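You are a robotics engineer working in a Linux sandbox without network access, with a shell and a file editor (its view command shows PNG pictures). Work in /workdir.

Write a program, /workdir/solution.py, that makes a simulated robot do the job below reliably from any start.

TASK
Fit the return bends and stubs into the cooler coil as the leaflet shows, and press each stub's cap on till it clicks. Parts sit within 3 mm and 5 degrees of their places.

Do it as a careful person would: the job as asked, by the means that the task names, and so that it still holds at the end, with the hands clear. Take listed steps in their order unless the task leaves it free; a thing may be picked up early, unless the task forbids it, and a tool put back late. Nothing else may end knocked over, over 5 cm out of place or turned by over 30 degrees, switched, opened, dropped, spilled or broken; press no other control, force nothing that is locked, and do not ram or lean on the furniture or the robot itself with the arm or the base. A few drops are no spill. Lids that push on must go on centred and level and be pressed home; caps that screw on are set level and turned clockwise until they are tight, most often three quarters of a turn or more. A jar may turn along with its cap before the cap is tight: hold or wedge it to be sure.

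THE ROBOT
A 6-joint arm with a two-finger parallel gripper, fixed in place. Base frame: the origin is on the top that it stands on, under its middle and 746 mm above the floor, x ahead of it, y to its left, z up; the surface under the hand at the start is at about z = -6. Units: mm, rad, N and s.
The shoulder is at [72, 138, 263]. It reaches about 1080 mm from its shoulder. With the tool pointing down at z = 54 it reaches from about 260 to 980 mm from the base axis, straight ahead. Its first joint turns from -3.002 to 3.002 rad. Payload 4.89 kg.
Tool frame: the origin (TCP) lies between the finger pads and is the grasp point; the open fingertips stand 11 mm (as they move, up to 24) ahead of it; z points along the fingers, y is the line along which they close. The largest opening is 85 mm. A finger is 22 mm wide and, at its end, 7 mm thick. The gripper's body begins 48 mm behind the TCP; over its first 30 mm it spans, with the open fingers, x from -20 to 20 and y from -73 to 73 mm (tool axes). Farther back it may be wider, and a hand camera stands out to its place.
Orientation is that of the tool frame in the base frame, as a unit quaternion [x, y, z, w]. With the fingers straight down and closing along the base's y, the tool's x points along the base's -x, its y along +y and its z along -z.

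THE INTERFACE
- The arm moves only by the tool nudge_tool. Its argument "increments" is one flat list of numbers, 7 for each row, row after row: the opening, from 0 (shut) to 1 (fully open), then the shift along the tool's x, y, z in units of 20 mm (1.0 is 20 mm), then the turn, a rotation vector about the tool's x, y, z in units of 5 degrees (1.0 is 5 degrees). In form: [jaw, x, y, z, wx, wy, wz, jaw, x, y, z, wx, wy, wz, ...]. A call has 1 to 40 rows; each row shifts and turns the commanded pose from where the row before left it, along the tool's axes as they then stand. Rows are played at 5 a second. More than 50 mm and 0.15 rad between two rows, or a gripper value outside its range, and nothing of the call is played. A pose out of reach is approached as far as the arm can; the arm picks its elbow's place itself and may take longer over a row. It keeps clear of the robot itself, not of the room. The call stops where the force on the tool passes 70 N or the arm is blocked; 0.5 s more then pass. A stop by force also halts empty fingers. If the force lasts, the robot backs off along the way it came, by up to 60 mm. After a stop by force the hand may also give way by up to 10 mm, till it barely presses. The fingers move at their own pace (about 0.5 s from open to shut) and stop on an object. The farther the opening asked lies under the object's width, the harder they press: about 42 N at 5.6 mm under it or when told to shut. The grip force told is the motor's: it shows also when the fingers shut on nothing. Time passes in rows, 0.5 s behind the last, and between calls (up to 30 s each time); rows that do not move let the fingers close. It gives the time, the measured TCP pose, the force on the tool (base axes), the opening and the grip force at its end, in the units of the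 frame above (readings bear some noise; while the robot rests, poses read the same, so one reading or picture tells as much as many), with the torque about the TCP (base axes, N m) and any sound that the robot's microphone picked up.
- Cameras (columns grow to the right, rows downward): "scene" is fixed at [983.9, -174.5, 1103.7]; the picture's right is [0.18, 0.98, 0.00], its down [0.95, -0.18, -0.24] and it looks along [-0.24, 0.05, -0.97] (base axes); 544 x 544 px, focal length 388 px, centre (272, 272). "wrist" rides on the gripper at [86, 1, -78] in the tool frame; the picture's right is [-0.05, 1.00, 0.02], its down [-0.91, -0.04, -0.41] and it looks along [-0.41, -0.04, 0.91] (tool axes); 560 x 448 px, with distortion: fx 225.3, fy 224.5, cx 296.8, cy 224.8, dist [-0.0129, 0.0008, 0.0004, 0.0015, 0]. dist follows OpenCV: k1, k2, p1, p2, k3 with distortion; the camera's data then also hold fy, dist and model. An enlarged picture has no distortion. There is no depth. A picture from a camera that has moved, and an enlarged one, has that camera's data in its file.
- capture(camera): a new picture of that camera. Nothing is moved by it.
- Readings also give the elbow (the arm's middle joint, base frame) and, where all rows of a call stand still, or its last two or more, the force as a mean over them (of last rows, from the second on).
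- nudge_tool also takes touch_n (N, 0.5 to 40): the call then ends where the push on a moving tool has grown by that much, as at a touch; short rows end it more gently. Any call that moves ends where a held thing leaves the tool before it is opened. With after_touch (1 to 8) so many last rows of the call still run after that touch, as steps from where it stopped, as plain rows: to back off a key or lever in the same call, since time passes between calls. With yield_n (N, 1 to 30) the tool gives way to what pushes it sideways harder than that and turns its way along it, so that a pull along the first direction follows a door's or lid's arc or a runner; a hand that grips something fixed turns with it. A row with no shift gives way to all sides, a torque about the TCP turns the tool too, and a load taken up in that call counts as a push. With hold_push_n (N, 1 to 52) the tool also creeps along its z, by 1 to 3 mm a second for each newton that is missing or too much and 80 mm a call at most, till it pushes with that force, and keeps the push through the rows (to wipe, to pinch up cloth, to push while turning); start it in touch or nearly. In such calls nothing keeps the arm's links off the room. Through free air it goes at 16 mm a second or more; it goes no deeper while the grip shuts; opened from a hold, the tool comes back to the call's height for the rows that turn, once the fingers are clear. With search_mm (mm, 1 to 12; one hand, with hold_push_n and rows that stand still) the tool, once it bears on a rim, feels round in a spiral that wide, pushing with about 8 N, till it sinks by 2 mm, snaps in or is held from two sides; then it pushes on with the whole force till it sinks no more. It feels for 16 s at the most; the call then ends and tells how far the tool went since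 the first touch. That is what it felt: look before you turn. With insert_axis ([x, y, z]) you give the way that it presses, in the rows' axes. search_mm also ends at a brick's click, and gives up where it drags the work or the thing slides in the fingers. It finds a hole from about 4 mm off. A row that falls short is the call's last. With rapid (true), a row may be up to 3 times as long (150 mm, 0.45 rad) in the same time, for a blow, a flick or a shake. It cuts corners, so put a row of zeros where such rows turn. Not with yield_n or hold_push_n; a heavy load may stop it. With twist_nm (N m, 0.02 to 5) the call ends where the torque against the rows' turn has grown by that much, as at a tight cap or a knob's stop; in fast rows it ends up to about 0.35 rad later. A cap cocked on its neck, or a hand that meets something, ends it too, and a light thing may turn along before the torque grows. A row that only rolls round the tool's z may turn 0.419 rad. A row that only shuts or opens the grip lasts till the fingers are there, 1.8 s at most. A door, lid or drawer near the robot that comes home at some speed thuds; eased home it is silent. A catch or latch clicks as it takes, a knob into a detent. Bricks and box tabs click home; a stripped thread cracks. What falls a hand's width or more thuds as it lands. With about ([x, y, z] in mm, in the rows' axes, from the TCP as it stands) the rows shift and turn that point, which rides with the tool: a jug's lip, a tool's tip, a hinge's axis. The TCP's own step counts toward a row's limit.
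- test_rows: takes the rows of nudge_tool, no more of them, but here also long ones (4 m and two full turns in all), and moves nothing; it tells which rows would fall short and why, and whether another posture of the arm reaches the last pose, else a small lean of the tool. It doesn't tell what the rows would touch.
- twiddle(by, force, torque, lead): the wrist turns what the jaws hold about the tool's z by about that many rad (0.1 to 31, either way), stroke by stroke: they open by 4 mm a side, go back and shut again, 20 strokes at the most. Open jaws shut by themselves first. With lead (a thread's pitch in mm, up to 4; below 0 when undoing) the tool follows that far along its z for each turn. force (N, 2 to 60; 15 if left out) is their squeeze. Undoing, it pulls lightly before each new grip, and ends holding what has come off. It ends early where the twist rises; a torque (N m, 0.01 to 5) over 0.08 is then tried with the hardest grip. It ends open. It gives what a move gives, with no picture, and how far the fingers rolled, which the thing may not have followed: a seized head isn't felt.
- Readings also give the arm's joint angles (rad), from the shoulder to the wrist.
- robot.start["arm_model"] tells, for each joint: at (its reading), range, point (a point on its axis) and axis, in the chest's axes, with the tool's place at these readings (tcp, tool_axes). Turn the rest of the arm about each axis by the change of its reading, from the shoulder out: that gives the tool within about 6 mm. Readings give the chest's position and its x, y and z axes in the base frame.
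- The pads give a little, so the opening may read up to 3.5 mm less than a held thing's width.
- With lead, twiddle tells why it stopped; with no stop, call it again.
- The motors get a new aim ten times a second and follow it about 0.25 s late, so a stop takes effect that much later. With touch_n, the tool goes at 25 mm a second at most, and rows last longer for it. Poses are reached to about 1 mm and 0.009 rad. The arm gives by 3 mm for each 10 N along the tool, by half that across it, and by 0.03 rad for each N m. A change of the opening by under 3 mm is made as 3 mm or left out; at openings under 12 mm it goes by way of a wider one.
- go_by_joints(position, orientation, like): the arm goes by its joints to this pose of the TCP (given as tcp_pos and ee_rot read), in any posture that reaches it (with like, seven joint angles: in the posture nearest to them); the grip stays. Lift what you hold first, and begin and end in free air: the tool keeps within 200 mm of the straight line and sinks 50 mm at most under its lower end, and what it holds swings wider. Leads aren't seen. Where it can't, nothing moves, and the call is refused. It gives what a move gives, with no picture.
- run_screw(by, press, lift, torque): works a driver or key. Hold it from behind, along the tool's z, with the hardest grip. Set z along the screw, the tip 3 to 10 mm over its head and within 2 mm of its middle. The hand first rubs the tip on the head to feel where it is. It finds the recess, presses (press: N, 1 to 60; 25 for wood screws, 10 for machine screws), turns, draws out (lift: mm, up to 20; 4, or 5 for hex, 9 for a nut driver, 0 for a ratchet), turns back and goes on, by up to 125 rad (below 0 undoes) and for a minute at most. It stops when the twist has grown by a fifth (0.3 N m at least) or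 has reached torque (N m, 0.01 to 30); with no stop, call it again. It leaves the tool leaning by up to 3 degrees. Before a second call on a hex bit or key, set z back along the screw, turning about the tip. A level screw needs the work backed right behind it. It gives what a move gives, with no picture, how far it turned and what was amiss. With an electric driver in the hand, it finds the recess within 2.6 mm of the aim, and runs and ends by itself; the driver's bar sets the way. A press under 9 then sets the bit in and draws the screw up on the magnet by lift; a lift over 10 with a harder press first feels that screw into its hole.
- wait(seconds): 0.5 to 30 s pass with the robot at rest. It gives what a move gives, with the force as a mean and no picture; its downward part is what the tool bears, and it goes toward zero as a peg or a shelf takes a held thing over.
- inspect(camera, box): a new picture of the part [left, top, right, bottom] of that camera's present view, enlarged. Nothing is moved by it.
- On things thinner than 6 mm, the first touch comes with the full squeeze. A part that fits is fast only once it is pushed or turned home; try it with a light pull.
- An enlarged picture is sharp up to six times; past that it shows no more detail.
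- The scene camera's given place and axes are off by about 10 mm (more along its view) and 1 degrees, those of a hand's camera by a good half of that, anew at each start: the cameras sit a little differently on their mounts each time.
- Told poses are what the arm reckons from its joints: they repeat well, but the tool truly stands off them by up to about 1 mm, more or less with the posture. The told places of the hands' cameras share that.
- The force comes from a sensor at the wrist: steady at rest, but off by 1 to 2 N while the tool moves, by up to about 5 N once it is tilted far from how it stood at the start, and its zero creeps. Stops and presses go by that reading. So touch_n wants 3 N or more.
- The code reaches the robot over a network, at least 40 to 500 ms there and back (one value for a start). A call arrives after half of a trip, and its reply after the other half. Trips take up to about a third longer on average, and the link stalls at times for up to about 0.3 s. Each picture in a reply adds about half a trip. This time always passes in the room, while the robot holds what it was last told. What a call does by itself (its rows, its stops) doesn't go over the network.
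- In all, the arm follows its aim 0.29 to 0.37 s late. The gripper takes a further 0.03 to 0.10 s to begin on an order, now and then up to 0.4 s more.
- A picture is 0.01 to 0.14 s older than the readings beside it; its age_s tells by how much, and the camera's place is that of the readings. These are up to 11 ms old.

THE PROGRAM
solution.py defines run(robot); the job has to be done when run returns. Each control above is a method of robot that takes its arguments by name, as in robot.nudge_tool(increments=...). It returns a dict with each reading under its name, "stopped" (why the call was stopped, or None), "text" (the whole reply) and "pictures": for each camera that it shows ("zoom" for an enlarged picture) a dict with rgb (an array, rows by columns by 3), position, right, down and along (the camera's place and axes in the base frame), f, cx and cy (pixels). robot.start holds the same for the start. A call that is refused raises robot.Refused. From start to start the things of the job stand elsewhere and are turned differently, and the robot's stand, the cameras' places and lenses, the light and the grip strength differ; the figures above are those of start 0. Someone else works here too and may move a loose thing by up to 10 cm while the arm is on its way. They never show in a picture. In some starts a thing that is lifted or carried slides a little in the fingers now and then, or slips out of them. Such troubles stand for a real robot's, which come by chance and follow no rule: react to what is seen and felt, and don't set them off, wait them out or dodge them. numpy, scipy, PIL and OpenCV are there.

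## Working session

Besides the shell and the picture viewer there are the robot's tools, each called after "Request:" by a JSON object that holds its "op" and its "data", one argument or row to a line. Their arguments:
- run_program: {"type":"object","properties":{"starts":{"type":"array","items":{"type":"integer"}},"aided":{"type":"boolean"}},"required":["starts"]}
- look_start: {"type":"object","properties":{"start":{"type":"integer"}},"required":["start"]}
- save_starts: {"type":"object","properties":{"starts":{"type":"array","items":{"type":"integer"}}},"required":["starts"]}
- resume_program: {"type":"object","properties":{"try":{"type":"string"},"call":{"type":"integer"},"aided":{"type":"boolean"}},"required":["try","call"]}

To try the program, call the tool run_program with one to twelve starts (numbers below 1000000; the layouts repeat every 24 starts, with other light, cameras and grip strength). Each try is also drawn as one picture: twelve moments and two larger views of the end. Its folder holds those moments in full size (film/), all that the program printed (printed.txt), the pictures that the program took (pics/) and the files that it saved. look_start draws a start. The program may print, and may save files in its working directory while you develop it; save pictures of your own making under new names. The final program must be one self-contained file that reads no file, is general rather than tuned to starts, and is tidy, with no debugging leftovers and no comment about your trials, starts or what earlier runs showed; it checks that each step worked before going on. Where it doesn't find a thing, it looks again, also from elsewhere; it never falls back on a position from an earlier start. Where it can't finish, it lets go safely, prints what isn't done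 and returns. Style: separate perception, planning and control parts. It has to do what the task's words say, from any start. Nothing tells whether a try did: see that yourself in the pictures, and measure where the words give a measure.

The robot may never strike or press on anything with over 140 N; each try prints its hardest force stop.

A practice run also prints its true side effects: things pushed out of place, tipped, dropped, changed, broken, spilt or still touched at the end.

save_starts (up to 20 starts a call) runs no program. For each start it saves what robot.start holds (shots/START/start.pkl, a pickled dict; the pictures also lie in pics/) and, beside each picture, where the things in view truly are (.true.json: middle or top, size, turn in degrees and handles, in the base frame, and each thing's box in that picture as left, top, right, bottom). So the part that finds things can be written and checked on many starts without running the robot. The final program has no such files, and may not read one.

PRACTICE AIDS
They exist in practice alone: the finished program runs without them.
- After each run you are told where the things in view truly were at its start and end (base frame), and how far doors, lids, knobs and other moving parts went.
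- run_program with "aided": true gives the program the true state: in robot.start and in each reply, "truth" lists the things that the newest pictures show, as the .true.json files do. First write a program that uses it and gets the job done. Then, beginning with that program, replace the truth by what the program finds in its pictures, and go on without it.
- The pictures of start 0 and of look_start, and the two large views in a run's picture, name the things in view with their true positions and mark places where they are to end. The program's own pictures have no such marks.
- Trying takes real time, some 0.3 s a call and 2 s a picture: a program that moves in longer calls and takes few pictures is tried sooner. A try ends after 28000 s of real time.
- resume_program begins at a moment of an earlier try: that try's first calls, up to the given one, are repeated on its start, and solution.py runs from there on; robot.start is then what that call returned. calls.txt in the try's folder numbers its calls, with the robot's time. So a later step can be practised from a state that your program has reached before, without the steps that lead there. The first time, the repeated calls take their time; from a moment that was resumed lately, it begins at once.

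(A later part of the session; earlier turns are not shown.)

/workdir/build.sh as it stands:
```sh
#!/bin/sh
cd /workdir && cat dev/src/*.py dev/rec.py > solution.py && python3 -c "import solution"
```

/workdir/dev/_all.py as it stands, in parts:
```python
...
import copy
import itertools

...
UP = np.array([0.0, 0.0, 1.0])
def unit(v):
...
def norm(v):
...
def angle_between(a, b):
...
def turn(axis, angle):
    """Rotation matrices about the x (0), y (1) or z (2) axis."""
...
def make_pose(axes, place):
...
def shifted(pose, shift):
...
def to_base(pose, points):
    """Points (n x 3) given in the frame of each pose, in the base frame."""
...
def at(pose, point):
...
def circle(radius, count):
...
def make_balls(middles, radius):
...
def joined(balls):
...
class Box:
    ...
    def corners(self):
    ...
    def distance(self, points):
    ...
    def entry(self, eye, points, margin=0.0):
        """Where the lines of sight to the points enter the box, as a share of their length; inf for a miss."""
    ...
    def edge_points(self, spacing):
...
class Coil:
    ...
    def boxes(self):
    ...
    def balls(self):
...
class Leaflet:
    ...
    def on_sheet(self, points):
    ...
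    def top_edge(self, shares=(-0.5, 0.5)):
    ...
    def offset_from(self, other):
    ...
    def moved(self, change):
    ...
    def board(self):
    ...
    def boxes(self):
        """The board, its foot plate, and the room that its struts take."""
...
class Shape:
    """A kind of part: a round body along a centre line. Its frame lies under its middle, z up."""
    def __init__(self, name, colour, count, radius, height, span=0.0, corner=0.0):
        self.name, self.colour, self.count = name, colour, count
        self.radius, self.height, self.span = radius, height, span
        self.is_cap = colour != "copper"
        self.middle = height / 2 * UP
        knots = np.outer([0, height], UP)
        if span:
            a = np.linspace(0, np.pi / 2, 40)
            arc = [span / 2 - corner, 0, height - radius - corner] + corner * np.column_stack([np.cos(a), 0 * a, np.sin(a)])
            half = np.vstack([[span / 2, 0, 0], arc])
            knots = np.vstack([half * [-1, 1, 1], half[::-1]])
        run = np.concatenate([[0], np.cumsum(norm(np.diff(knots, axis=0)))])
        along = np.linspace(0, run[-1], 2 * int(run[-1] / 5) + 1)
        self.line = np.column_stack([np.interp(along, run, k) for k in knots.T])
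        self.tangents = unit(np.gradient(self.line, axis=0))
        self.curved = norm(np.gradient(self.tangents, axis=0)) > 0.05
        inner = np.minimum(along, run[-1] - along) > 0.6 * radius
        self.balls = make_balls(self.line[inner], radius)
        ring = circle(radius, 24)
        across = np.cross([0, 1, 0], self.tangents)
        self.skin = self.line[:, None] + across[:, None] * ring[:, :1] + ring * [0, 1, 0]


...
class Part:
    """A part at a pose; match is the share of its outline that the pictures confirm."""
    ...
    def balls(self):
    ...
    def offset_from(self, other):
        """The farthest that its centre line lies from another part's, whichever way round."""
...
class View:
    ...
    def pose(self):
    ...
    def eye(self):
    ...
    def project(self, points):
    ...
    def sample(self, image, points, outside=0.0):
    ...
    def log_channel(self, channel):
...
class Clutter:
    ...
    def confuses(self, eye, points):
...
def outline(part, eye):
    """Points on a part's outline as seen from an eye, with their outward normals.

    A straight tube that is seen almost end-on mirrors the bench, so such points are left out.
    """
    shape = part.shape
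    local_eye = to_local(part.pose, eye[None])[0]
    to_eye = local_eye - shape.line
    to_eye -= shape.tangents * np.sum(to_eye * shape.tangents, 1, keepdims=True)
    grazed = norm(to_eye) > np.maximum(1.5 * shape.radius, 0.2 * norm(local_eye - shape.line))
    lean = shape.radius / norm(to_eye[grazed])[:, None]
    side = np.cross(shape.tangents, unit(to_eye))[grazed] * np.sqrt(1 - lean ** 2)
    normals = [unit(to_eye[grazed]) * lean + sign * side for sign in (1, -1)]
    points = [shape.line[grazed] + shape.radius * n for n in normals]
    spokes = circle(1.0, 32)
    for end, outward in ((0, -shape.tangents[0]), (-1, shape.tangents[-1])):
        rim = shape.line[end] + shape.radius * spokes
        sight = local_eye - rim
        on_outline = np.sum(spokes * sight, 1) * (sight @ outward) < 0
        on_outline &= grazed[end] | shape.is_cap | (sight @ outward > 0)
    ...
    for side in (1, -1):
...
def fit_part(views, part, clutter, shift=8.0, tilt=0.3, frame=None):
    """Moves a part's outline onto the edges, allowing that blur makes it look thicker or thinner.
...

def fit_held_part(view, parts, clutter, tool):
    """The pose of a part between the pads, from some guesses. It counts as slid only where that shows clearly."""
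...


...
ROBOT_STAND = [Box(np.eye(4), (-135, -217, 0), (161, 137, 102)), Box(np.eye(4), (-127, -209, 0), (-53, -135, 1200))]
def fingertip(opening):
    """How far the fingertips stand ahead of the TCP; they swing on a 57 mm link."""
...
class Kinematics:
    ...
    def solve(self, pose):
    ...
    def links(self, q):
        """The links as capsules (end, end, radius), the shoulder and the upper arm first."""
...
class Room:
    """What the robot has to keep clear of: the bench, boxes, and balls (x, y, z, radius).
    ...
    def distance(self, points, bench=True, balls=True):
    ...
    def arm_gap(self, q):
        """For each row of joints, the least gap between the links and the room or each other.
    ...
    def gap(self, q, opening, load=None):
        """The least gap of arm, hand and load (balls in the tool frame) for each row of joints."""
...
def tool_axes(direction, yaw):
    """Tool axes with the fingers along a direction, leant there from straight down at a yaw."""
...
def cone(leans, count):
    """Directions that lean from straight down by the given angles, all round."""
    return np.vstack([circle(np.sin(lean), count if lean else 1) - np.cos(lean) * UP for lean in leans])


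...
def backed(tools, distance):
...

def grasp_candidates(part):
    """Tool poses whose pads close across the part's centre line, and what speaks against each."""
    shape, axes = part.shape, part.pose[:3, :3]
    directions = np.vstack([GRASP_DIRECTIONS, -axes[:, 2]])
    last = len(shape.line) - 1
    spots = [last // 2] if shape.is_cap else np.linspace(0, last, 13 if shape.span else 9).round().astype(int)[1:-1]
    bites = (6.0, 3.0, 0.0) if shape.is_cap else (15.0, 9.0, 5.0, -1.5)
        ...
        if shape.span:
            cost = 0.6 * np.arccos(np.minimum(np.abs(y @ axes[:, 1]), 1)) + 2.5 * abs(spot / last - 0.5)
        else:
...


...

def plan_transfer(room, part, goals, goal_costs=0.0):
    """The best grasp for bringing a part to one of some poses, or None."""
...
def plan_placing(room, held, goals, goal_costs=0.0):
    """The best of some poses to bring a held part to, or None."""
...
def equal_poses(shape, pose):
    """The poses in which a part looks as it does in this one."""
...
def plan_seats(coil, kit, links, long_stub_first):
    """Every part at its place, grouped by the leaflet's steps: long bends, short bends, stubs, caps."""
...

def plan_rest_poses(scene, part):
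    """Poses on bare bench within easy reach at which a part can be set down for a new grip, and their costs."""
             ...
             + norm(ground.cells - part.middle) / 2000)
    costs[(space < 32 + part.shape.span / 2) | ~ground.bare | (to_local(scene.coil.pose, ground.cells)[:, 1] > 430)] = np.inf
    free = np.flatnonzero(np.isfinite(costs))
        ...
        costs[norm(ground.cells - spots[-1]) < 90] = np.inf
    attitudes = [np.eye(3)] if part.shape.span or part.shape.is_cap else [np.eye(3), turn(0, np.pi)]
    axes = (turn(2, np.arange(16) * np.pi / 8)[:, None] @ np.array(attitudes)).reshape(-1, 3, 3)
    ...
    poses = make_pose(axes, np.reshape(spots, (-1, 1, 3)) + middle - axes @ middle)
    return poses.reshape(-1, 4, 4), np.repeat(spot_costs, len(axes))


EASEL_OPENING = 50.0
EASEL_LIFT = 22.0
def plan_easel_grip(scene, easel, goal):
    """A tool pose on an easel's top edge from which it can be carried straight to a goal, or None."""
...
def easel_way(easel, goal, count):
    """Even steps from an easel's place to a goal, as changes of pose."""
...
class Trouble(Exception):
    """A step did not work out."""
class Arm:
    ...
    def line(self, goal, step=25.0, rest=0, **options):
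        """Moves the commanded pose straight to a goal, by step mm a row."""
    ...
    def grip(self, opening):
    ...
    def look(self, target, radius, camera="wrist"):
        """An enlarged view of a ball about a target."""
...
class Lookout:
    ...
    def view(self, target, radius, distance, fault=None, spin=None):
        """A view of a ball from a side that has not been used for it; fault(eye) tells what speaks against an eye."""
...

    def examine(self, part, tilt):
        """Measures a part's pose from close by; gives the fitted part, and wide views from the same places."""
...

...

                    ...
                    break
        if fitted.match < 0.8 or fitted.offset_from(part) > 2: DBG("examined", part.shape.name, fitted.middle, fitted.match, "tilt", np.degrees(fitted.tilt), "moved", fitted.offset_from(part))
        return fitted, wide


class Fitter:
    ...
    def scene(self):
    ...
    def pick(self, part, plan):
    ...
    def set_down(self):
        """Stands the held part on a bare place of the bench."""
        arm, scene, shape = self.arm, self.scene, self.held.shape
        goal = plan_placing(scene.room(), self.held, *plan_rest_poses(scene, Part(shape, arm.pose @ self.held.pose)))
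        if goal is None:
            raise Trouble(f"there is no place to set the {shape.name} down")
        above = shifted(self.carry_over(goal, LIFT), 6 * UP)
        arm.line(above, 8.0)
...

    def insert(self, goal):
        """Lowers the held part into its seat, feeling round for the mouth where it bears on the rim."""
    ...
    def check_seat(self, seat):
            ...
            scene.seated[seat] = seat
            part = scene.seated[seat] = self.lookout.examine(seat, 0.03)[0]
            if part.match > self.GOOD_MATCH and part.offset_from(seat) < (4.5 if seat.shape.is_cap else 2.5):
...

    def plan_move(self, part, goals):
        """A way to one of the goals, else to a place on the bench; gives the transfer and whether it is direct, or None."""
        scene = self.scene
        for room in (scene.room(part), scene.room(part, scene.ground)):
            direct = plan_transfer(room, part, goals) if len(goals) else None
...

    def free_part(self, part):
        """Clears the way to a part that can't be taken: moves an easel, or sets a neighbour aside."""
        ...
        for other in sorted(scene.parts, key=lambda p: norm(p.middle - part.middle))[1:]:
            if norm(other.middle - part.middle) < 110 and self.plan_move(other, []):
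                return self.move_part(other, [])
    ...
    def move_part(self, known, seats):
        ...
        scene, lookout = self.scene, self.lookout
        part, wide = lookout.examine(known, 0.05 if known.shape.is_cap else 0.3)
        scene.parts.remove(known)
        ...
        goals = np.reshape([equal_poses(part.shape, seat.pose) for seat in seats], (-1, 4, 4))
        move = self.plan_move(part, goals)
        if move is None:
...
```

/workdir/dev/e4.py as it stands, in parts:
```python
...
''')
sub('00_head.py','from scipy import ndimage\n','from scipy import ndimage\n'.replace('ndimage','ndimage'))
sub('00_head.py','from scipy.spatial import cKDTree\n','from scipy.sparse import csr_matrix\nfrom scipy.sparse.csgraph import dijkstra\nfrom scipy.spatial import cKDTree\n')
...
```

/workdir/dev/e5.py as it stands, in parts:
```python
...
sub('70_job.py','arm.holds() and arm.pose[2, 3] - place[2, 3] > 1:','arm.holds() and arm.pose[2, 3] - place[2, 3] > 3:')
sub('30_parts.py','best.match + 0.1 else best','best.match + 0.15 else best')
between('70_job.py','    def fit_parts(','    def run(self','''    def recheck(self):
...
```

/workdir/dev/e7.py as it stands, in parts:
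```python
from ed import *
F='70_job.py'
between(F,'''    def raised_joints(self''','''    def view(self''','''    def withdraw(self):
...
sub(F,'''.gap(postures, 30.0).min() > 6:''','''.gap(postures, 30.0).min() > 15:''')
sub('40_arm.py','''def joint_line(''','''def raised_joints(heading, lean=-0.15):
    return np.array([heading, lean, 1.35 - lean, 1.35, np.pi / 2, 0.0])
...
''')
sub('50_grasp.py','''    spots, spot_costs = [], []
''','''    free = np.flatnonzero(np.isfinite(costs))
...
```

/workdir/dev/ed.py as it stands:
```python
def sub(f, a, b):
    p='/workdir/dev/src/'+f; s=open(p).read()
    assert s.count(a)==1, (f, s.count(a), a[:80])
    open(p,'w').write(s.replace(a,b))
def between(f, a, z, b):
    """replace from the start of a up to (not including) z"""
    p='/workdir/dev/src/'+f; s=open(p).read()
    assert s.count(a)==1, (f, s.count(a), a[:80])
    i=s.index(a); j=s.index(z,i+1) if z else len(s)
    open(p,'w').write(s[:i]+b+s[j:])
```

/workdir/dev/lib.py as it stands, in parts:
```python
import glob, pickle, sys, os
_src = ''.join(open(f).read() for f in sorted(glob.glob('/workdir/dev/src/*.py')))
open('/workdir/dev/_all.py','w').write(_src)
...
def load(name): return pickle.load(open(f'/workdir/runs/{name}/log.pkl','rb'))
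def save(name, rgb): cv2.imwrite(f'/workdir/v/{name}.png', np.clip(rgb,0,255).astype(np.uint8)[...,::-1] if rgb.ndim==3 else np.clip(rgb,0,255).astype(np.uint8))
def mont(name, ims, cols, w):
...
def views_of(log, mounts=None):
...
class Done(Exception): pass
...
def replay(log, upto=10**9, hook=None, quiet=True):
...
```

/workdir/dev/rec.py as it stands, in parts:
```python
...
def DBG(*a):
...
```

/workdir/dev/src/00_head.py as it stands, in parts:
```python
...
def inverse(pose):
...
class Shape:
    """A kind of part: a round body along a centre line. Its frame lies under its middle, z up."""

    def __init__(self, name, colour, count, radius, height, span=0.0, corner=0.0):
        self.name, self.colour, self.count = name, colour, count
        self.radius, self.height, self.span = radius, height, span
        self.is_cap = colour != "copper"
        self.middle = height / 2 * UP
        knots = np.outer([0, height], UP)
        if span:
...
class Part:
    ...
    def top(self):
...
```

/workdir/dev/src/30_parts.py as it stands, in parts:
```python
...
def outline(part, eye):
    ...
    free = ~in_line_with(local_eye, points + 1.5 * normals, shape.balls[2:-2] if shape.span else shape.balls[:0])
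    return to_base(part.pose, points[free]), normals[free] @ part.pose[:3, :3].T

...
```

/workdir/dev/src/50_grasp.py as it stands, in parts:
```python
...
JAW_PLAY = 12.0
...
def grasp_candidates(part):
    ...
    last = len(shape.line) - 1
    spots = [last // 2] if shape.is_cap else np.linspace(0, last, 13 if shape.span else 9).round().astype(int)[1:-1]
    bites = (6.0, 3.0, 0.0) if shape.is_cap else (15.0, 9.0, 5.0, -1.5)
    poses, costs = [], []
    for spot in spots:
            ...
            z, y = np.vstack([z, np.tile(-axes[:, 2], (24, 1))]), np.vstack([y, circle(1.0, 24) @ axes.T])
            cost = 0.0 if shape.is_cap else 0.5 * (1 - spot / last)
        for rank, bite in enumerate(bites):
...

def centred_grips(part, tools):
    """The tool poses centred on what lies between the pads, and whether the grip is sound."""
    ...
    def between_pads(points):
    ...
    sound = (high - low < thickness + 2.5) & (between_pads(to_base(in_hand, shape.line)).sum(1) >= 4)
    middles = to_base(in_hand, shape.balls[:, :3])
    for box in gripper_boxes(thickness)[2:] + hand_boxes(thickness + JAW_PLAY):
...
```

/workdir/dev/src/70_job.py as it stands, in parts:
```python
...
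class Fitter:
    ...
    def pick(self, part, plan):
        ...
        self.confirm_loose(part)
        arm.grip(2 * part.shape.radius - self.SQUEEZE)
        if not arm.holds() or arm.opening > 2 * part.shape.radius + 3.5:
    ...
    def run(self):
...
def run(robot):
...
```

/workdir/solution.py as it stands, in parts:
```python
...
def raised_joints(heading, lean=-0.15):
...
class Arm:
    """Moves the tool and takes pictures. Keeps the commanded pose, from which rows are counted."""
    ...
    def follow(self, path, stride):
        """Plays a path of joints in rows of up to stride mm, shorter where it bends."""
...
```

```bash
cd /workdir && cat > dev/t10.py <<'E'
import sys; sys.path.insert(0,'/workdir/dev')
from lib import *
import _all
# snapshots of states before the code changes
f=replay(load('018_start9'),upto=503); pickle.dump(f.scene,open('dev/scene9.pkl','wb'))
def hook(f,r):
    p0=_all.plan_easel_shift
    def p(scene,easel,postures):
        pickle.dump((scene,scene.easels.index(easel),postures),open('dev/scene8.pkl','wb')); raise Done(0)
    _all.plan_easel_shift=p
replay(load('018_start8'),hook=hook)
E
python dev/t10.py | tail -1; cd dev; cat > e8.py <<'E'
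from ed import *
sub('00_head.py','''        self.curved = norm''','''        self.radii = radius * np.linspace(0.9 if self.is_cap else 1, 1, len(along))
        self.curved = norm''')
F='30_parts.py'
sub(F,'''    points = [shape.line[grazed] + shape.radius * n for n in normals]''','''    points = [shape.line[grazed] + shape.radii[grazed, None] * n for n in normals]''')
sub(F,'''        rim = shape.line[end] + shape.radius * spokes''','''        rim = shape.line[end] + shape.radii[end] * spokes''')
sub(F,'''def fit_held_part(''','''def shows_wrong_end(view, cap):
    """Whether the end of a cap that faces the camera is hollow where it should be flat, or the other way round."""
    facing = unit(view.eye - cap.middle) @ cap.pose[:3, 2]
    spokes = circle(cap.shape.radius, 24)[:, None] * np.linspace(0.45, 0.9, 12)[:, None]
    light = view.sample(view.log_channel(1), to_base(cap.pose, spokes + (facing > 0) * cap.shape.height * UP))
    return abs(facing) > 0.25 and (np.median(np.ptp(light, axis=1)) > 0.25) == (facing > 0)


def fit_cap(views, cap, clutter):
    """A cap's pose, whichever way up it lies."""
    fits = []
    for axes in tool_axes(cone(np.radians([0, 45, 90, 135, 180]), 8), 0.0):
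        level = abs(axes[2, 2]) > 0.99
        guess = Part(cap.shape, make_pose(axes, cap.middle - axes @ cap.shape.middle))
        part = fit_part(views, guess, clutter, tilt=0.05 if level else 0.25)
        fits.append((part.match + 0.08 * level - 0.15 * sum(shows_wrong_end(view, part) for view in views), part))
    return max(fits, key=lambda fit: fit[0])[1]


def fit_held_part(''')
sub('40_arm.py','''count if lean else 1)''','''count if np.sin(lean) > 1e-6 else 1)''')
E
python e8.py; cd ..; cat > dev/t7.py <<'E'
import sys,time; sys.path.insert(0,'/workdir/dev')
from lib import *
D=pickle.load(open('dev/caps_%s.pkl'%sys.argv[1],'rb'))
for s,i,p,vs,cl,t in D:
    sh=p.shape; p=Part(Shape(sh.name,sh.colour,1,sh.radius,sh.height),p.pose)
    t0=time.time(); q=fit_cap(vs,p,cl)
    print(i,t and (t[0][1],t[0][3]),q.middle,'tilt %.0f m %.2f'%(np.degrees(q.tilt),q.match),[int(shows_wrong_end(v,q)) for v in vs],'%.1fs'%(time.time()-t0))
E
python dev/t7.py 018_start12
```

```text
replayed to 0
509 ([877, -283, 5], 0) [ 876.96 -282.78    4.56] tilt 1 m 0.88 [0, 0] 0.5s
539 ([670, -405, 129], 0) [ 670.08 -405.02  131.63] tilt 93 m 0.86 [0, 0] 0.4s
555 ([645, -126, 5], 0) [ 644.97 -126.17    4.27] tilt 1 m 0.89 [0, 0] 0.4s
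583 ([629, -98, 5], 180) [628.92 -98.12   3.76] tilt 179 m 0.94 [0, 0, 0] 0.7s
650 ([306, -359, 5], 180) [ 305.13 -358.24    4.56] tilt 178 m 0.93 [0, 0, 0] 0.7s
681 ([465, -272, 5], 180) [ 464.83 -272.29    4.08] tilt 179 m 0.93 [0, 0, 0] 0.7s
756 ([351, -313, 5], 180) [ 350.62 -312.99    3.91] tilt 179 m 0.92 [0, 0, 0] 0.7s
829 ([267, -412, 5], 180) [ 267.25 -412.14    4.16] tilt 178 m 0.89 [0, 0, 0] 0.7s
901 [] [ 378.98 -277.53    4.59] tilt 178 m 0.92 [0, 0, 0] 0.7s
979 [] [ 355.93 -652.92    4.26] tilt 178 m 0.93 [0, 0, 0] 0.7s
1005 ([445, -681, 5], 180) [ 445.13 -680.84    4.17] tilt 178 m 0.91 [0, 0] 0.5s
1071 [] [ 365.41 -288.24    4.57] tilt 178 m 0.93 [0, 0, 0] 0.7s
1185 ([592, -118, 9], 141) [ 591.81 -118.01    9.4 ] tilt 138 m 0.92 [0, 0, 0] 0.6s
1234 ([592, -117, 5], 180) [ 592.11 -116.96    4.32] tilt 178 m 0.92 [0, 0] 0.5s
1299 ([403, -249, 5], 180) [ 402.47 -248.35    4.55] tilt 178 m 0.92 [0, 0, 0] 0.7s
1373 ([370, -642, 5], 180) [ 369.98 -641.96    4.53] tilt 178 m 0.93 [0, 0, 0] 0.7s
```

```bash
cd /workdir/dev; cat > e9.py <<'E'
from ed import *
F='30_parts.py'
between(F,'def shows_wrong_end','    facing = unit','''def end_vote(view, cap):
    """1 if the cap's end that faces the camera looks right (the top flat, the mouth hollow), -1 if not, 0 if neither does."""
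''')
sub(F,'''    return abs(facing) > 0.25 and (np.median(np.ptp(light, axis=1)) > 0.25) == (facing > 0)
''','''    return np.sign(facing * (0.25 - np.median(np.ptp(light, axis=1)))) * (abs(facing) > 0.25)
''')
sub(F,'''0.08 * level - 0.15 * sum(shows_wrong_end(view, part) for view in views)''','''0.06 * level + 0.05 * sum(end_vote(view, part) for view in views)''')
F='70_job.py'
between(F,'    def examine(self','        if fitted.match < 0.8 or fitted.offset','''    def examine(self, part, fit):
        """Measures a part's pose from close by with fit(views, part, clutter); also gives wide views from the same places."""
        clutter = self.scene.clutter(part)
        full = 2 * len(part.shape.line) + 32
        fitted = part

        def fault(eye):
            points, normals = outline(fitted, eye)
            beside = points + 1.5 * normals
            clear = ~clutter.confuses(eye, beside) & (np.min([box.entry(eye, beside) for box in clutter.boxes], 0) > 1)
            sight = unit(eye - fitted.middle)
            shows_no_end = part.shape.is_cap and abs(sight @ fitted.pose[:3, 2]) < 0.4
            return 4 * (1 - clear.sum() / full) + 1.5 * abs(angle_between(sight, UP) - 0.6) + shows_no_end

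        close, wide = [], []
        for _ in range(3):
            close.append(self.view(part.middle, 62, 220, fault))
            wide.append(self.arm.look(part.middle, 170))
            if len(close) >= 2:
                fitted = fit(close, part, clutter)
                if (fitted.match > 0.8 and fitted.tilt < 0.3) or fitted.match < 0.35:
                    break
''')
sub(F,'if fitted.match < 0.8 or fitted.offset_from(part) > 2: DBG','if fitted.match < 0.8 or fitted.offset_from(part) > 3 or fitted.tilt > 0.3: DBG')
sub(F,'self.lookout.examine(seat, 0.03)[0]','self.lookout.examine(seat, functools.partial(fit_part, tilt=0.03))[0]')
sub(F,'lookout.examine(known, 0.05 if known.shape.is_cap else 0.3)','lookout.examine(known, fit_cap if known.shape.is_cap else fit_part)')
sub('00_head.py','import itertools','import functools\nimport itertools')
between(F,'    def plan_move(self','    def free_part','')
sub(F,'self.plan_move(other, [])','plan_move(scene, other, [])')
sub(F,'self.plan_move(part, goals)','plan_move(scene, part, goals)')
between(F,'        goal = plan_placing(scene.room(), self.held, *plan_rest','        above = shifted(self.carry','''        for lying in (False, True):
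            goal = plan_placing(scene.room(), self.held, *plan_rest_poses(scene, Part(shape, arm.pose @ self.held.pose), lying))
            if goal is not None:
                break
        else:
            raise Trouble(f"there is no place to set the {shape.name} down")
''')
sub(F,'"""Stands the held part on a bare place of the bench."""','"""Stands the held part on a bare place of the bench, else lays it there."""')
F='50_grasp.py'
sub(F,'def grasp_candidates(part):','def grasp_candidates(part, slant_cost):')
sub(F,'''and what speaks against each."""
    shape, axes''','''and what speaks against each.

    slant_cost counts against pads that do not lie flat on a bend's faces.
    """
    shape, axes''')
sub(F,'cost = 0.6 * np.arccos','cost = slant_cost * np.arccos')
sub(F,'def plan_transfer(room, part, goals, goal_costs=0.0):','def plan_transfer(room, part, goals, goal_costs=0.0, slant_cost=0.6):')
sub(F,'grasp_candidates(part)\n','grasp_candidates(part, slant_cost)\n')
sub(F,'def plan_rest_poses(scene, part):','def plan_rest_poses(scene, part, lying=False):')
between(F,'    attitudes = [np.eye(3)] if','    return poses.reshape','''    shape = part.shape
    if lying:
        attitudes = turn(0, np.pi / 2) @ turn(2, np.arange(0, 2 * np.pi, np.pi if shape.span else np.pi / 4))
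    else:
        attitudes = turn(0, [0] if shape.span or shape.is_cap else [0, np.pi])
    axes = (turn(2, np.arange(16) * np.pi / 8)[:, None] @ attitudes).reshape(-1, 3, 3)
    middle = shape.radius * UP if lying else shape.middle
    poses = make_pose(axes, np.reshape(spots, (-1, 1, 3)) + middle - axes @ shape.middle)
''')
sub(F,'''EASEL_OPENING = 50.0''','''def plan_move(scene, part, goals):
    """A way to one of the goals, else to a place on the bench; gives the transfer and whether it is direct, or None."""
    rooms = scene.room(part), scene.room(part, scene.ground)
    for room in rooms:
        direct = plan_transfer(room, part, goals, slant_cost=3.0) if len(goals) else None
        staged = None if direct and direct.cost < 1.3 else plan_transfer(room, part, *plan_rest_poses(scene, part))
        DBG("plan", part.shape.name, part.middle.astype(int), *[p and "%.1f/%d" % (p.cost, np.degrees(angle_between(p.pick[:3, 2], -UP))) for p in (direct, staged)])
        if direct and not (staged and staged.cost < direct.cost + 0.3):
            return direct, True
        if staged:
            return staged, False
        laid = plan_transfer(room, part, *plan_rest_poses(scene, part, True)) if part.tilt > 0.5 else None
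        if laid:
            DBG("laid", laid.cost)
            return laid, False
    return None


EASEL_OPENING = 50.0''')
sub(F,'''    rooms = scene.room(part), scene.room(part, scene.ground)
    for room in rooms:''','''    for room in (scene.room(part), scene.room(part, scene.ground)):''')
sub(F,'''    costs[(space < 32 + part.shape.span / 2) |''','''    costs[(space < 32 + max(part.shape.span, lying * part.shape.height) / 2) |''')
E
python e9.py; cd ..; cat > dev/t11.py <<'E'
import sys,time; sys.path.insert(0,'/workdir/dev')
from lib import *
import _all; _all.DBG=print
sc=pickle.load(open('dev/scene9.pkl','rb'))
LINKS=((1, 2), (3, 7), (5, 10), (6, 12), (8, 13), (9, 14), (11, 15), (16, 17), (18, 19))
steps=plan_seats(sc.coil,sc.kit,LINKS,False)
def go(p):
    seats=[s for st in steps for s in st if s.shape is p.shape and not any(s.offset_from(o)<3 for o in sc.seated if o.shape is s.shape)]
    goals=np.reshape([equal_poses(p.shape,s.pose) for s in seats],(-1,4,4)); t=time.time()
    m=plan_move(sc,p,goals); print('  ->',m and (m[1],m[0].cost,m[0].pick[:3,2]),'%.1fs'%(time.time()-t))
go([p for p in sc.parts if p.tilt>1][0])
cap=[p for p in sc.parts if p.shape.name=='red cap'][0]; P=cap.pose.copy(); mid=cap.middle
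for ax in (turn(0,np.pi),turn(0,np.pi/2),turn(1,np.pi/2),turn(0,-np.pi/2)):
    cap.pose=make_pose(ax,mid+(3*UP if abs(ax[2,2])<.5 else 0)-ax@cap.shape.middle); go(cap)
E
python dev/t11.py
```

```text
plan short bend [ 444 -184    6] None None
laid 2.4416102035552614
  -> (False, np.float64(2.4416102035552614), array([-0.04, -0.13, -0.99])) 6.4s
plan red cap [ 617 -228    7] None None
plan red cap [ 617 -228    7] None None
  -> None 2.8s
plan red cap [ 617 -228   10] None None
laid 0.12545368646531796
  -> (False, np.float64(0.12545368646531796), array([ 0.,  0., -1.])) 1.3s
plan red cap [ 617 -228   10] 1.1/30 None
  -> (True, np.float64(1.0734340259589314), array([-0.5 , -0.13, -0.86])) 0.3s
plan red cap [ 617 -228   10] None None
laid 0.125453686465318
  -> (False, np.float64(0.125453686465318), array([ 0.,  0., -1.])) 1.3s
```

```bash
cd /workdir/dev; cat > e10.py <<'E'
from ed import *
sub('00_head.py','''radius * np.linspace(0.9 if self.is_cap else 1, 1, len(along))''','''radius * np.where(self.is_cap & (along < run[-1]), self.CAP_BODY, 1)''')
sub('00_head.py','''Its frame lies under its middle, z up."""

''','''Its frame lies under its middle, z up.

    A cap has its full radius only at the brim of its closed top.
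    """

    CAP_BODY = 0.9

''')
F='50_grasp.py'
between(F,'    spots = [last // 2]','    poses, costs = [], []','''    spots = range(last + 1) if shape.is_cap else np.linspace(0, last, 13 if shape.span else 9).round().astype(int)[1:-1]
    bites = (6.0, 9.0, 3.0, 0.0) if shape.is_cap else (15.0, 9.0, 5.0, -1.5)
''')
sub(F,'cost = 0.0 if shape.is_cap else','cost = 0.5 * abs(spot / last - 0.5) if shape.is_cap else')
between(F,'def centred_grips','    middles = to_base','''def between_pads(shape, points):
    """Whether points (in the tool frame) lie between pads that are about to take a part."""
    return np.all(np.abs(points - [0, 0, fingertip(2 * shape.radius) - 19]) < [11, shape.radius + JAW_PLAY, 19], -1)


def gripped_width(part, tool):
    shape = part.shape
    gripped = between_pads(shape, to_base(inverse(tool) @ part.pose, shape.line))
    return 2 * shape.radii[gripped].max(initial=shape.radii.min())


def centred_grips(part, tools):
    """The tool poses centred on what lies between the pads, and whether the grip is sound."""
    shape = part.shape
    thickness = 2 * shape.radius
    in_hand = inverse(tools) @ part.pose
    skin = to_base(in_hand, shape.skin.reshape(-1, 3))
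    gripped = between_pads(shape, skin)
    low, high = np.where(gripped, skin[..., 1], 0).min(1), np.where(gripped, skin[..., 1], 0).max(1)
    sound = (high - low < thickness + 2.5) & (between_pads(shape, to_base(in_hand, shape.line)).sum(1) >= 4)
''')
sub('70_job.py','arm.grip(2 * part.shape.radius - self.SQUEEZE)','arm.grip(gripped_width(part, arm.pose) - self.SQUEEZE)')
E
python e10.py; cd ..; sed -i 's/^LINKS=/for p in sc.kit.shapes: p.__init__(p.name,p.colour,p.count,p.radius,p.height,p.span,25*sc.coil.scale if p.span else 0)\nLINKS=/' dev/t11.py; python dev/t11.py; sed -i 's/int(shows_wrong_end(v,q))/int(end_vote(v,q))/' dev/t7.py; python dev/t7.py 018_start12 | sed -n '1,5p;13p'
```

```text
plan short bend [ 444 -184    6] None None
laid 2.4416102035552614
  -> (False, np.float64(2.4416102035552614), array([-0.04, -0.13, -0.99])) 5.9s
plan red cap [ 617 -228    7] None None
laid 1.8154281644425383
  -> (False, np.float64(1.8154281644425383), array([-0.79,  0.  , -0.62])) 6.3s
plan red cap [ 617 -228   10] None None
laid 0.12545368646531796
  -> (False, np.float64(0.12545368646531796), array([ 0.,  0., -1.])) 4.3s
plan red cap [ 617 -228   10] 1.2/30 None
  -> (True, np.float64(1.2234340259589316), array([-0.5 , -0.13, -0.86])) 2.0s
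plan red cap [ 617 -228   10] 2.4/30 None
  -> (True, np.float64(2.3897197841469855), array([-0.13, -0.5 , -0.86])) 3.8s
509 ([877, -283, 5], 0) [ 876.91 -282.85    4.5 ] tilt 2 m 0.84 [1, 1] 0.5s
539 ([670, -405, 129], 0) [ 669.56 -406.77  133.16] tilt 34 m 0.81 [1, 1] 0.4s
555 ([645, -126, 5], 0) [ 645.02 -126.03    4.21] tilt 6 m 0.87 [1, 1] 0.5s
583 ([629, -98, 5], 180) [628.87 -98.14   3.82] tilt 179 m 0.92 [1, 1, 1] 0.7s
650 ([306, -359, 5], 180) [ 305.09 -358.26    4.57] tilt 178 m 0.91 [1, 1, 1] 0.7s
1185 ([592, -118, 9], 141) [ 591.76 -118.      8.93] tilt 141 m 0.92 [1, 1, 1] 0.6s
```

```bash
cd /workdir; cat > dev/t12.py <<'E'
import sys,time; sys.path.insert(0,'/workdir/dev')
from lib import *
def draw(sc,postures=None,extra=(),name='map'):
    im=np.full((800,900,3),255,np.uint8); k=0.55
    px=lambda p:(int(450-k*p[1]),int(600-k*p[0]))
    for c,b,r in zip(sc.ground.cells,sc.ground.bare,sc.ground.rack): cv2.circle(im,px(c),2,(200,255,200) if b else (150,150,255) if r else (200,200,200),-1)
    def box(b,col):
        cv2.polylines(im,[cv2.convexHull(np.array([px(c) for c in b.corners()]))],True,col,1)
    for b in ROBOT_STAND+sc.coil.boxes(): box(b,(0,0,0))
    for e in sc.easels:
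        for b in e.boxes()[:2]: box(b,(255,0,0))
    for e in extra:
        for b in e.boxes()[:2]: box(b,(255,0,255))
    for p in sc.parts:
        for b in p.balls(): cv2.circle(im,px(b),4,(200,100,0),-1)
    if postures is not None:
        a,b,r=sc.kinematics.links(postures)[0]
        for e in b: cv2.circle(im,px(e),int(r*k),(0,0,255),1)
    save(name,im)
if __name__=='__main__':
    sc,i,post=pickle.load(open('dev/scene8.pkl','rb')); print(post[[0,-1]],[e.values for e in sc.easels])
    draw(sc,post)
E
python dev/t12.py
```

```text
[[-2.19 -0.15  1.5   1.35  1.57  0.  ]
 [-0.01 -0.15  1.5   1.35  1.57  0.  ]] [array([ 351.21, -373.06,   -0.71,   -0.12,  411.01]), array([413.53, 181.11,  -0.41,   2.53, 411.01])]
```

View /workdir/v/map.png

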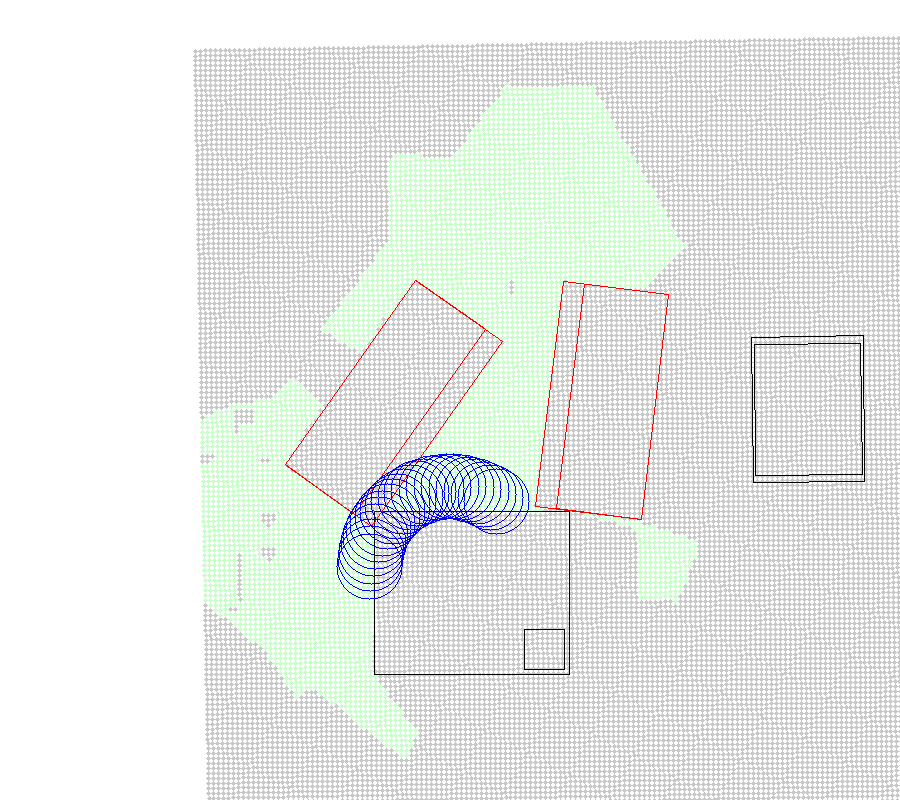

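```bash
cd /workdir/dev; cat > e11.py <<'E'
from ed import *
sub('30_parts.py','''    return to_base(part.pose, points[free])''','''    if shape.is_cap:
        sights = points + 0.2 * normals - local_eye
        free = norm((local_eye + sights * (shape.height - local_eye[2]) / sights[:, 2:])[:, :2]) > shape.radius
    return to_base(part.pose, points[free])''')
E
python e11.py; cd ..; python dev/t7.py 018_start12 | sed -n '1,5p;13p'; cat > dev/t13.py <<'E'
import sys,time; sys.path.insert(0,'/workdir/dev')
from t12 import *
scene,i,postures=pickle.load(open('dev/scene8.pkl','rb')); easel=scene.easels[i]
kinematics, ground, room = scene.kinematics, scene.ground, scene.room(easel)
taken = ground.cells[~ground.bare & (easel.boxes()[1].distance(ground.cells) > 28)]
frame = np.vstack([box.edge_points(20.0) for box in easel.boxes()[:2]])
arm = joined(make_balls(np.linspace(a, b, 12), radius) for a, b, radius in kinematics.links(postures))
for x,y in ((-60,0),(-80,0),(-100,0),(-120,0),(-140,0),(-140,40),(-200,40)):
    goal=easel.moved(make_pose(np.eye(3),easel.pose[:3,:3]@[x,y,0]))
    print(x,y,(goal.board().distance(arm[:, :3]) - arm[:, 3]).min().round(),goal.boxes()[1].distance(taken).min().round(),np.round([room.distance(to_base(step, frame), bench=False).min() for step in easel_way(easel, goal, 7)]),plan_easel_grip(scene,easel,goal) is not None)
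options = np.array(list(itertools.product((0, -0.1, 0.1,0.2), np.radians(np.arange(-45, 46, 45)), (0, np.pi))))
axes = easel.sheet[:3, :3] @ turn(2, options[:, 1]) @ turn(0, np.pi / 2) @ turn(2, options[:, 2])
grips = make_pose(axes, easel.top_edge(options[:, 0]) - easel.sheet[:3, :3] @ [0, 7, 2])
goal=easel.moved(make_pose(np.eye(3),easel.pose[:3,:3]@[-120,0,0]))
q,f=kinematics.solve(grips); q2,f2=kinematics.solve(goal.pose@inverse(easel.pose)@grips); q3,f3=kinematics.solve(backed(grips,60))
for k in range(0,len(q),2): print(options[k,:2],q[k],f[k],f2[k],f3[k],q2[k,0].round(2),q3[k,0].round(2),room.gap(q[k:k+1],50),room.gap(q2[k:k+1],50),Room(kinematics,0,easel.boxes()).arm_gap(np.array([q[k],q3[k]])))
E
python dev/t13.py
```

```text
509 ([877, -283, 5], 0) [ 876.93 -282.79    4.57] tilt 2 m 0.88 [1, 1] 0.5s
539 ([670, -405, 129], 0) [ 669.56 -406.76  133.09] tilt 33 m 0.81 [1, 1] 0.5s
555 ([645, -126, 5], 0) [ 645.01 -126.07    4.19] tilt 3 m 0.90 [1, 1] 0.5s
583 ([629, -98, 5], 180) [628.88 -98.12   3.81] tilt 179 m 0.95 [1, 1, 1] 0.8s
650 ([306, -359, 5], 180) [ 305.1  -358.25    4.56] tilt 178 m 0.93 [1, 1, 1] 0.8s
1185 ([592, -118, 9], 141) [ 591.79 -117.91    9.07] tilt 141 m 0.91 [1, 1, 1] 0.7s
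-60 0 -6.0 22.0 [-6. -3. -6. -2.  6. 14. 22.] False
-80 0 -1.0 2.0 [-6. -3. -5.  6. 17. 28. 39.] False
-100 0 6.0 0.0 [-6. -5.  0. 14. 28. 41. 50.] False
-120 0 14.0 0.0 [-6. -6.  6. 22. 39. 50. 40.] False
-140 0 23.0 0.0 [-6. -6. 11. 30. 49. 42. 31.] False
-140 40 -10.0 0.0 [-6. -6.  4. 19. 29. 12. -0.] False
-200 40 31.0 0.0 [-6. -3. 20. 32. 10. -0. -0.] False
[ 0.   -0.79] [-0.6  -1.72  2.97  2.11  1.22  0.4 ] False False False -0.74 -0.2 [-40.66] [-43.92] [-40.66 -14.7 ]
[0. 0.] [-0.92 -0.92  2.6   1.51  1.07 -0.35] False True False -0.79 -1.11 [-16.35] [60.] [-16.35  15.31]
[0.   0.79] [-0.66 -0.11  2.24  1.26  1.24 -0.42] True True True -0.65 -0.71 [60.] [60.] [-9.7 -9.2]
[-0.1  -0.79] [-0.92 -1.78  2.94  1.9   0.99  0.15] False False False -0.71 -0.61 [-29.73] [-10.01] [-29.73  -9.9 ]
[-0.1  0. ] [-0.86 -0.71  2.56  1.72  1.06 -0.28] False True False -0.77 -1.0 [21.54] [60.] [-5.67  0.93]
[-0.1   0.79] [-0.66 -0.01  2.15  1.27  1.24 -0.42] True True True -0.65 -0.7 [60.] [59.55] [-9.72 -9.31]
[ 0.1  -0.79] [-0.26 -1.68  2.98  2.21  1.48  0.62] False False False -0.81 0.13 [-45.27] [-58.06] [-45.27 -12.96]
[0.1 0. ] [-1.04 -1.16  2.6   1.21  1.1  -0.48] False False False -0.82 -1.34 [-36.86] [59.55] [-36.86 -20.06]
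[0.1  0.79] [-0.67 -0.22  2.33  1.24  1.25 -0.42] True True True -0.65 -0.72 [51.87] [60.] [-9.65 -9.04]
[ 0.2  -0.79] [ 0.12 -1.52  2.99  2.36  1.79  0.85] False False False -0.9 0.68 [-52.] [-30.81] [-52.   -11.75]
[0.2 0. ] [-1.38 -1.45  2.53  0.7   1.2  -0.84] False False False -0.86 -1.59 [-53.1] [18.3] [-53.1  -27.63]
[0.2  0.79] [-0.67 -0.35  2.41  1.19  1.25 -0.43] True True True -0.66 -0.74 [14.24] [60.] [-9.59 -8.8 ]
```

```bash
cd /workdir; python - <<'E'
import json,glob
for s in (0,24,48,72,15,39,63,5007,99999,7,31,2,26,9,777777):
    T={}
    for f in glob.glob(f'shots/{s}/pics/*.true.json'):
        d=json.load(open(f)); d=d if isinstance(d,list) else d.get('things',d)
        for t in d: T.setdefault(t['name'],t)
    print(s,s%24,[(n[:6],[int(x) for x in t['centre']],int(t['yaw']),int(t['size'][0])) for n,t in T.items() if 'leaflet' in n or n.startswith('red') or 'long copper' in n])
E
python - <<'E'
import sys; sys.path.insert(0,'/workdir/dev')
from lib import *
sc,i,post=pickle.load(open('/workdir/dev/scene8.pkl','rb')); k=sc.kinematics; print(k.shoulder,k.upper_side,k.wrist_side,k.tool,k.wrist)
E
```

```text
0 0 [('long c', [915, 216, 45], -154, 16), ('red st', [678, 291, 2], 164, 22), ('coil l', [431, 279, 130], 46, 431)]
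24 0 [('long c', [915, 216, 45], -154, 16), ('red st', [678, 291, 2], 164, 22)]
48 0 [('long c', [915, 216, 45], -154, 16), ('red st', [678, 291, 2], 164, 22)]
72 0 [('long c', [915, 216, 45], -154, 16), ('red st', [678, 291, 2], 164, 22), ('coil l', [431, 279, 130], 46, 431)]
15 15 [('long c', [945, 1, 38], 170, 15), ('red st', [571, -130, -1], -177, 20), ('die se', [174, 345, 125], -162, 424)]
39 15 [('long c', [945, 1, 38], 170, 15), ('red st', [571, -130, -1], -177, 20), ('coil l', [435, -15, 125], 48, 424)]
63 15 [('long c', [945, 1, 38], 170, 15), ('red st', [571, -130, -1], -177, 20), ('coil l', [435, -15, 125], 48, 424)]
5007 15 [('long c', [945, 1, 38], 170, 15), ('red st', [571, -130, -1], -177, 20), ('die se', [174, 345, 125], -162, 424), ('coil l', [435, -15, 125], 48, 424)]
99999 15 [('long c', [945, 1, 38], 170, 15), ('red st', [571, -130, -1], -177, 20), ('die se', [174, 345, 125], -162, 424), ('coil l', [435, -15, 125], 48, 424)]
7 7 [('long c', [864, 113, 39], -161, 15), ('red st', [636, 182, -1], 132, 20), ('coil l', [343, 213, 129], 49, 437)]
31 7 [('long c', [864, 113, 39], -161, 15), ('red st', [636, 182, -1], 132, 20), ('coil l', [343, 213, 129], 49, 437)]
2 2 [('long c', [969, -108, 42], 119, 16), ('red st', [1009, -20, 0], -154, 22), ('coil l', [403, -1, 116], 42, 393), ('die se', [216, 359, 116], -160, 393)]
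26 2 [('long c', [969, -108, 42], 119, 16), ('red st', [1009, -20, 0], -154, 22), ('coil l', [403, -1, 116], 42, 393)]
9 9 [('long c', [877, -415, 49], 84, 16), ('red st', [617, -228, 7], -11, 21), ('coil l', [481, -36, 130], -2, 414), ('die se', [436, 421, 130], -173, 414)]
777777 9 [('long c', [877, -415, 49], 84, 16), ('red st', [617, -228, 7], -11, 21), ('coil l', [481, -36, 130], -2, 414)]
[ 59.9   0.1 262.9] 138.02641050507987 133.9861341368799 242.04084 100.02218000000002
```

```bash
cd /workdir; cat > dev/exp.py <<'E'

def _run(robot):
    arm=Arm(robot); k=arm.kinematics
    arm.follow(np.linspace(arm.joints,raised_joints(0),30),40)
    for h in np.arange(0,-1.3,-0.08):
        arm.follow(np.linspace(arm.joints,raised_joints(h),5),10)
        o=robot.inspect(camera='scene',box=[0,0,544,544])
        DBG(h,arm.joints[0],[(t['centre'],t['yaw'],t['tilt']) for t in o['truth'] if t['name']=='die set leaflet'])
E
./build.sh; cat dev/exp.py >> solution.py
```

```text
(no output)
```

Request:
{"op": "run_program", "data": {
  "starts": [8],
  "aided": true
}}

```text
start 8: the program ran to its end; ended at 33 s after 35 calls; force stops 0; side effects: none; picture: runs/019_start8/film.png
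truly, at the start (base frame, mm): long return bend middle [570.0, -511.0, 25.0], turned 56.0 degrees; short return bend middle [-123.0, -625.0, 25.0], turned -100.0 degrees; short return bend middle [156.0, -475.0, 25.0], turned -68.0 degrees; short return bend middle [307.0, -780.0, 25.0], turned 27.0 degrees; long return bend middle [575.0, -730.0, 30.0], turned -54.0 degrees; short return bend middle [43.0, -489.0, 25.0], turned 22.0 degrees; short return bend middle [57.0, -790.0, 25.0], turned -165.0 degrees; short return bend middle [-14.0, -464.0, 25.0], turned 86.0 degrees; long return bend middle [485.0, -736.0, 25.0], turned -114.0 degrees; short copper stub middle [802.0, -668.0, 28.0], turned 92.0 degrees; long copper stub middle [697.0, -695.0, 47.0], turned 135.0 degrees; die set leaflet middle [353.0, 100.0, 131.0], turned 146.0 degrees
truly, at the end (base frame, mm): long return bend middle [570.0, -511.0, 25.0], turned 56.0 degrees; short return bend middle [-123.0, -625.0, 25.0], turned -100.0 degrees; short return bend middle [156.0, -475.0, 25.0], turned -68.0 degrees; short return bend middle [307.0, -780.0, 25.0], turned 27.0 degrees; long return bend middle [575.0, -730.0, 30.0], turned -54.0 degrees; short return bend middle [43.0, -489.0, 25.0], turned 22.0 degrees; short return bend middle [57.0, -790.0, 25.0], turned -165.0 degrees; short return bend middle [-14.0, -464.0, 25.0], turned 86.0 degrees; long return bend middle [485.0, -736.0, 25.0], turned -114.0 degrees; short copper stub middle [802.0, -668.0, 28.0], turned 92.0 degrees; long copper stub middle [697.0, -695.0, 47.0], turned 135.0 degrees; red stub cap middle [400.0, -529.0, 7.0], turned -33.0 degrees; blue stub cap middle [329.0, -526.0, 7.0], turned 171.0 degrees
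```

```bash
cd /workdir; cat runs/019_start8/dbg.txt; ./build.sh
```

```text
#3 0.0 0.0 []
#5 -0.08 -0.08 []
#7 -0.16 -0.16 []
#9 -0.24 -0.24 []
#11 -0.32 -0.32 []
#13 -0.4 -0.4 []
#15 -0.48 -0.48 []
#17 -0.56 -0.56 []
#19 -0.64 -0.64 []
#21 -0.72 -0.72 []
#23 -0.8 -0.8 []
#25 -0.88 -0.88 []
#27 -0.96 -0.96 []
#29 -1.04 -1.04 []
#31 -1.12 -1.12 []
#33 -1.2 -1.2 []
#35 -1.28 -1.28 []
cpu 0 calls 36
```

```bash
cd /workdir; python - <<'E'
import sys; sys.path.insert(0,'/workdir/dev')
from lib import *
log=load('019_start8'); V=views_of(log)
sc,i,post=pickle.load(open('/workdir/dev/scene8.pkl','rb')); e=sc.easels[1]
ims=[]
for k in (3,11,15,19,23,35):
    v=V[k]; im=np.clip(v.rgb,0,255).astype(np.uint8).copy()
    for p in v.project(np.vstack([e.top_edge(),e.on_sheet(np.array([[-.5,0,0],[.5,0,0]]))])): cv2.circle(im,tuple(int(x) for x in p),2,(255,0,0),-1)
    c=v.project(at(e.pose,(0,100,130))).astype(int); print(c,im.shape)
    ims.append(im[max(c[1]-170,0):c[1]+170,max(c[0]-170,0):c[0]+170])
mont('seq',ims,3,420)
E
```

```text
[160 137] (544, 544, 3)
[160 137] (544, 544, 3)
[160 137] (544, 544, 3)
[160 137] (544, 544, 3)
[160 137] (544, 544, 3)
[160 137] (544, 544, 3)
```

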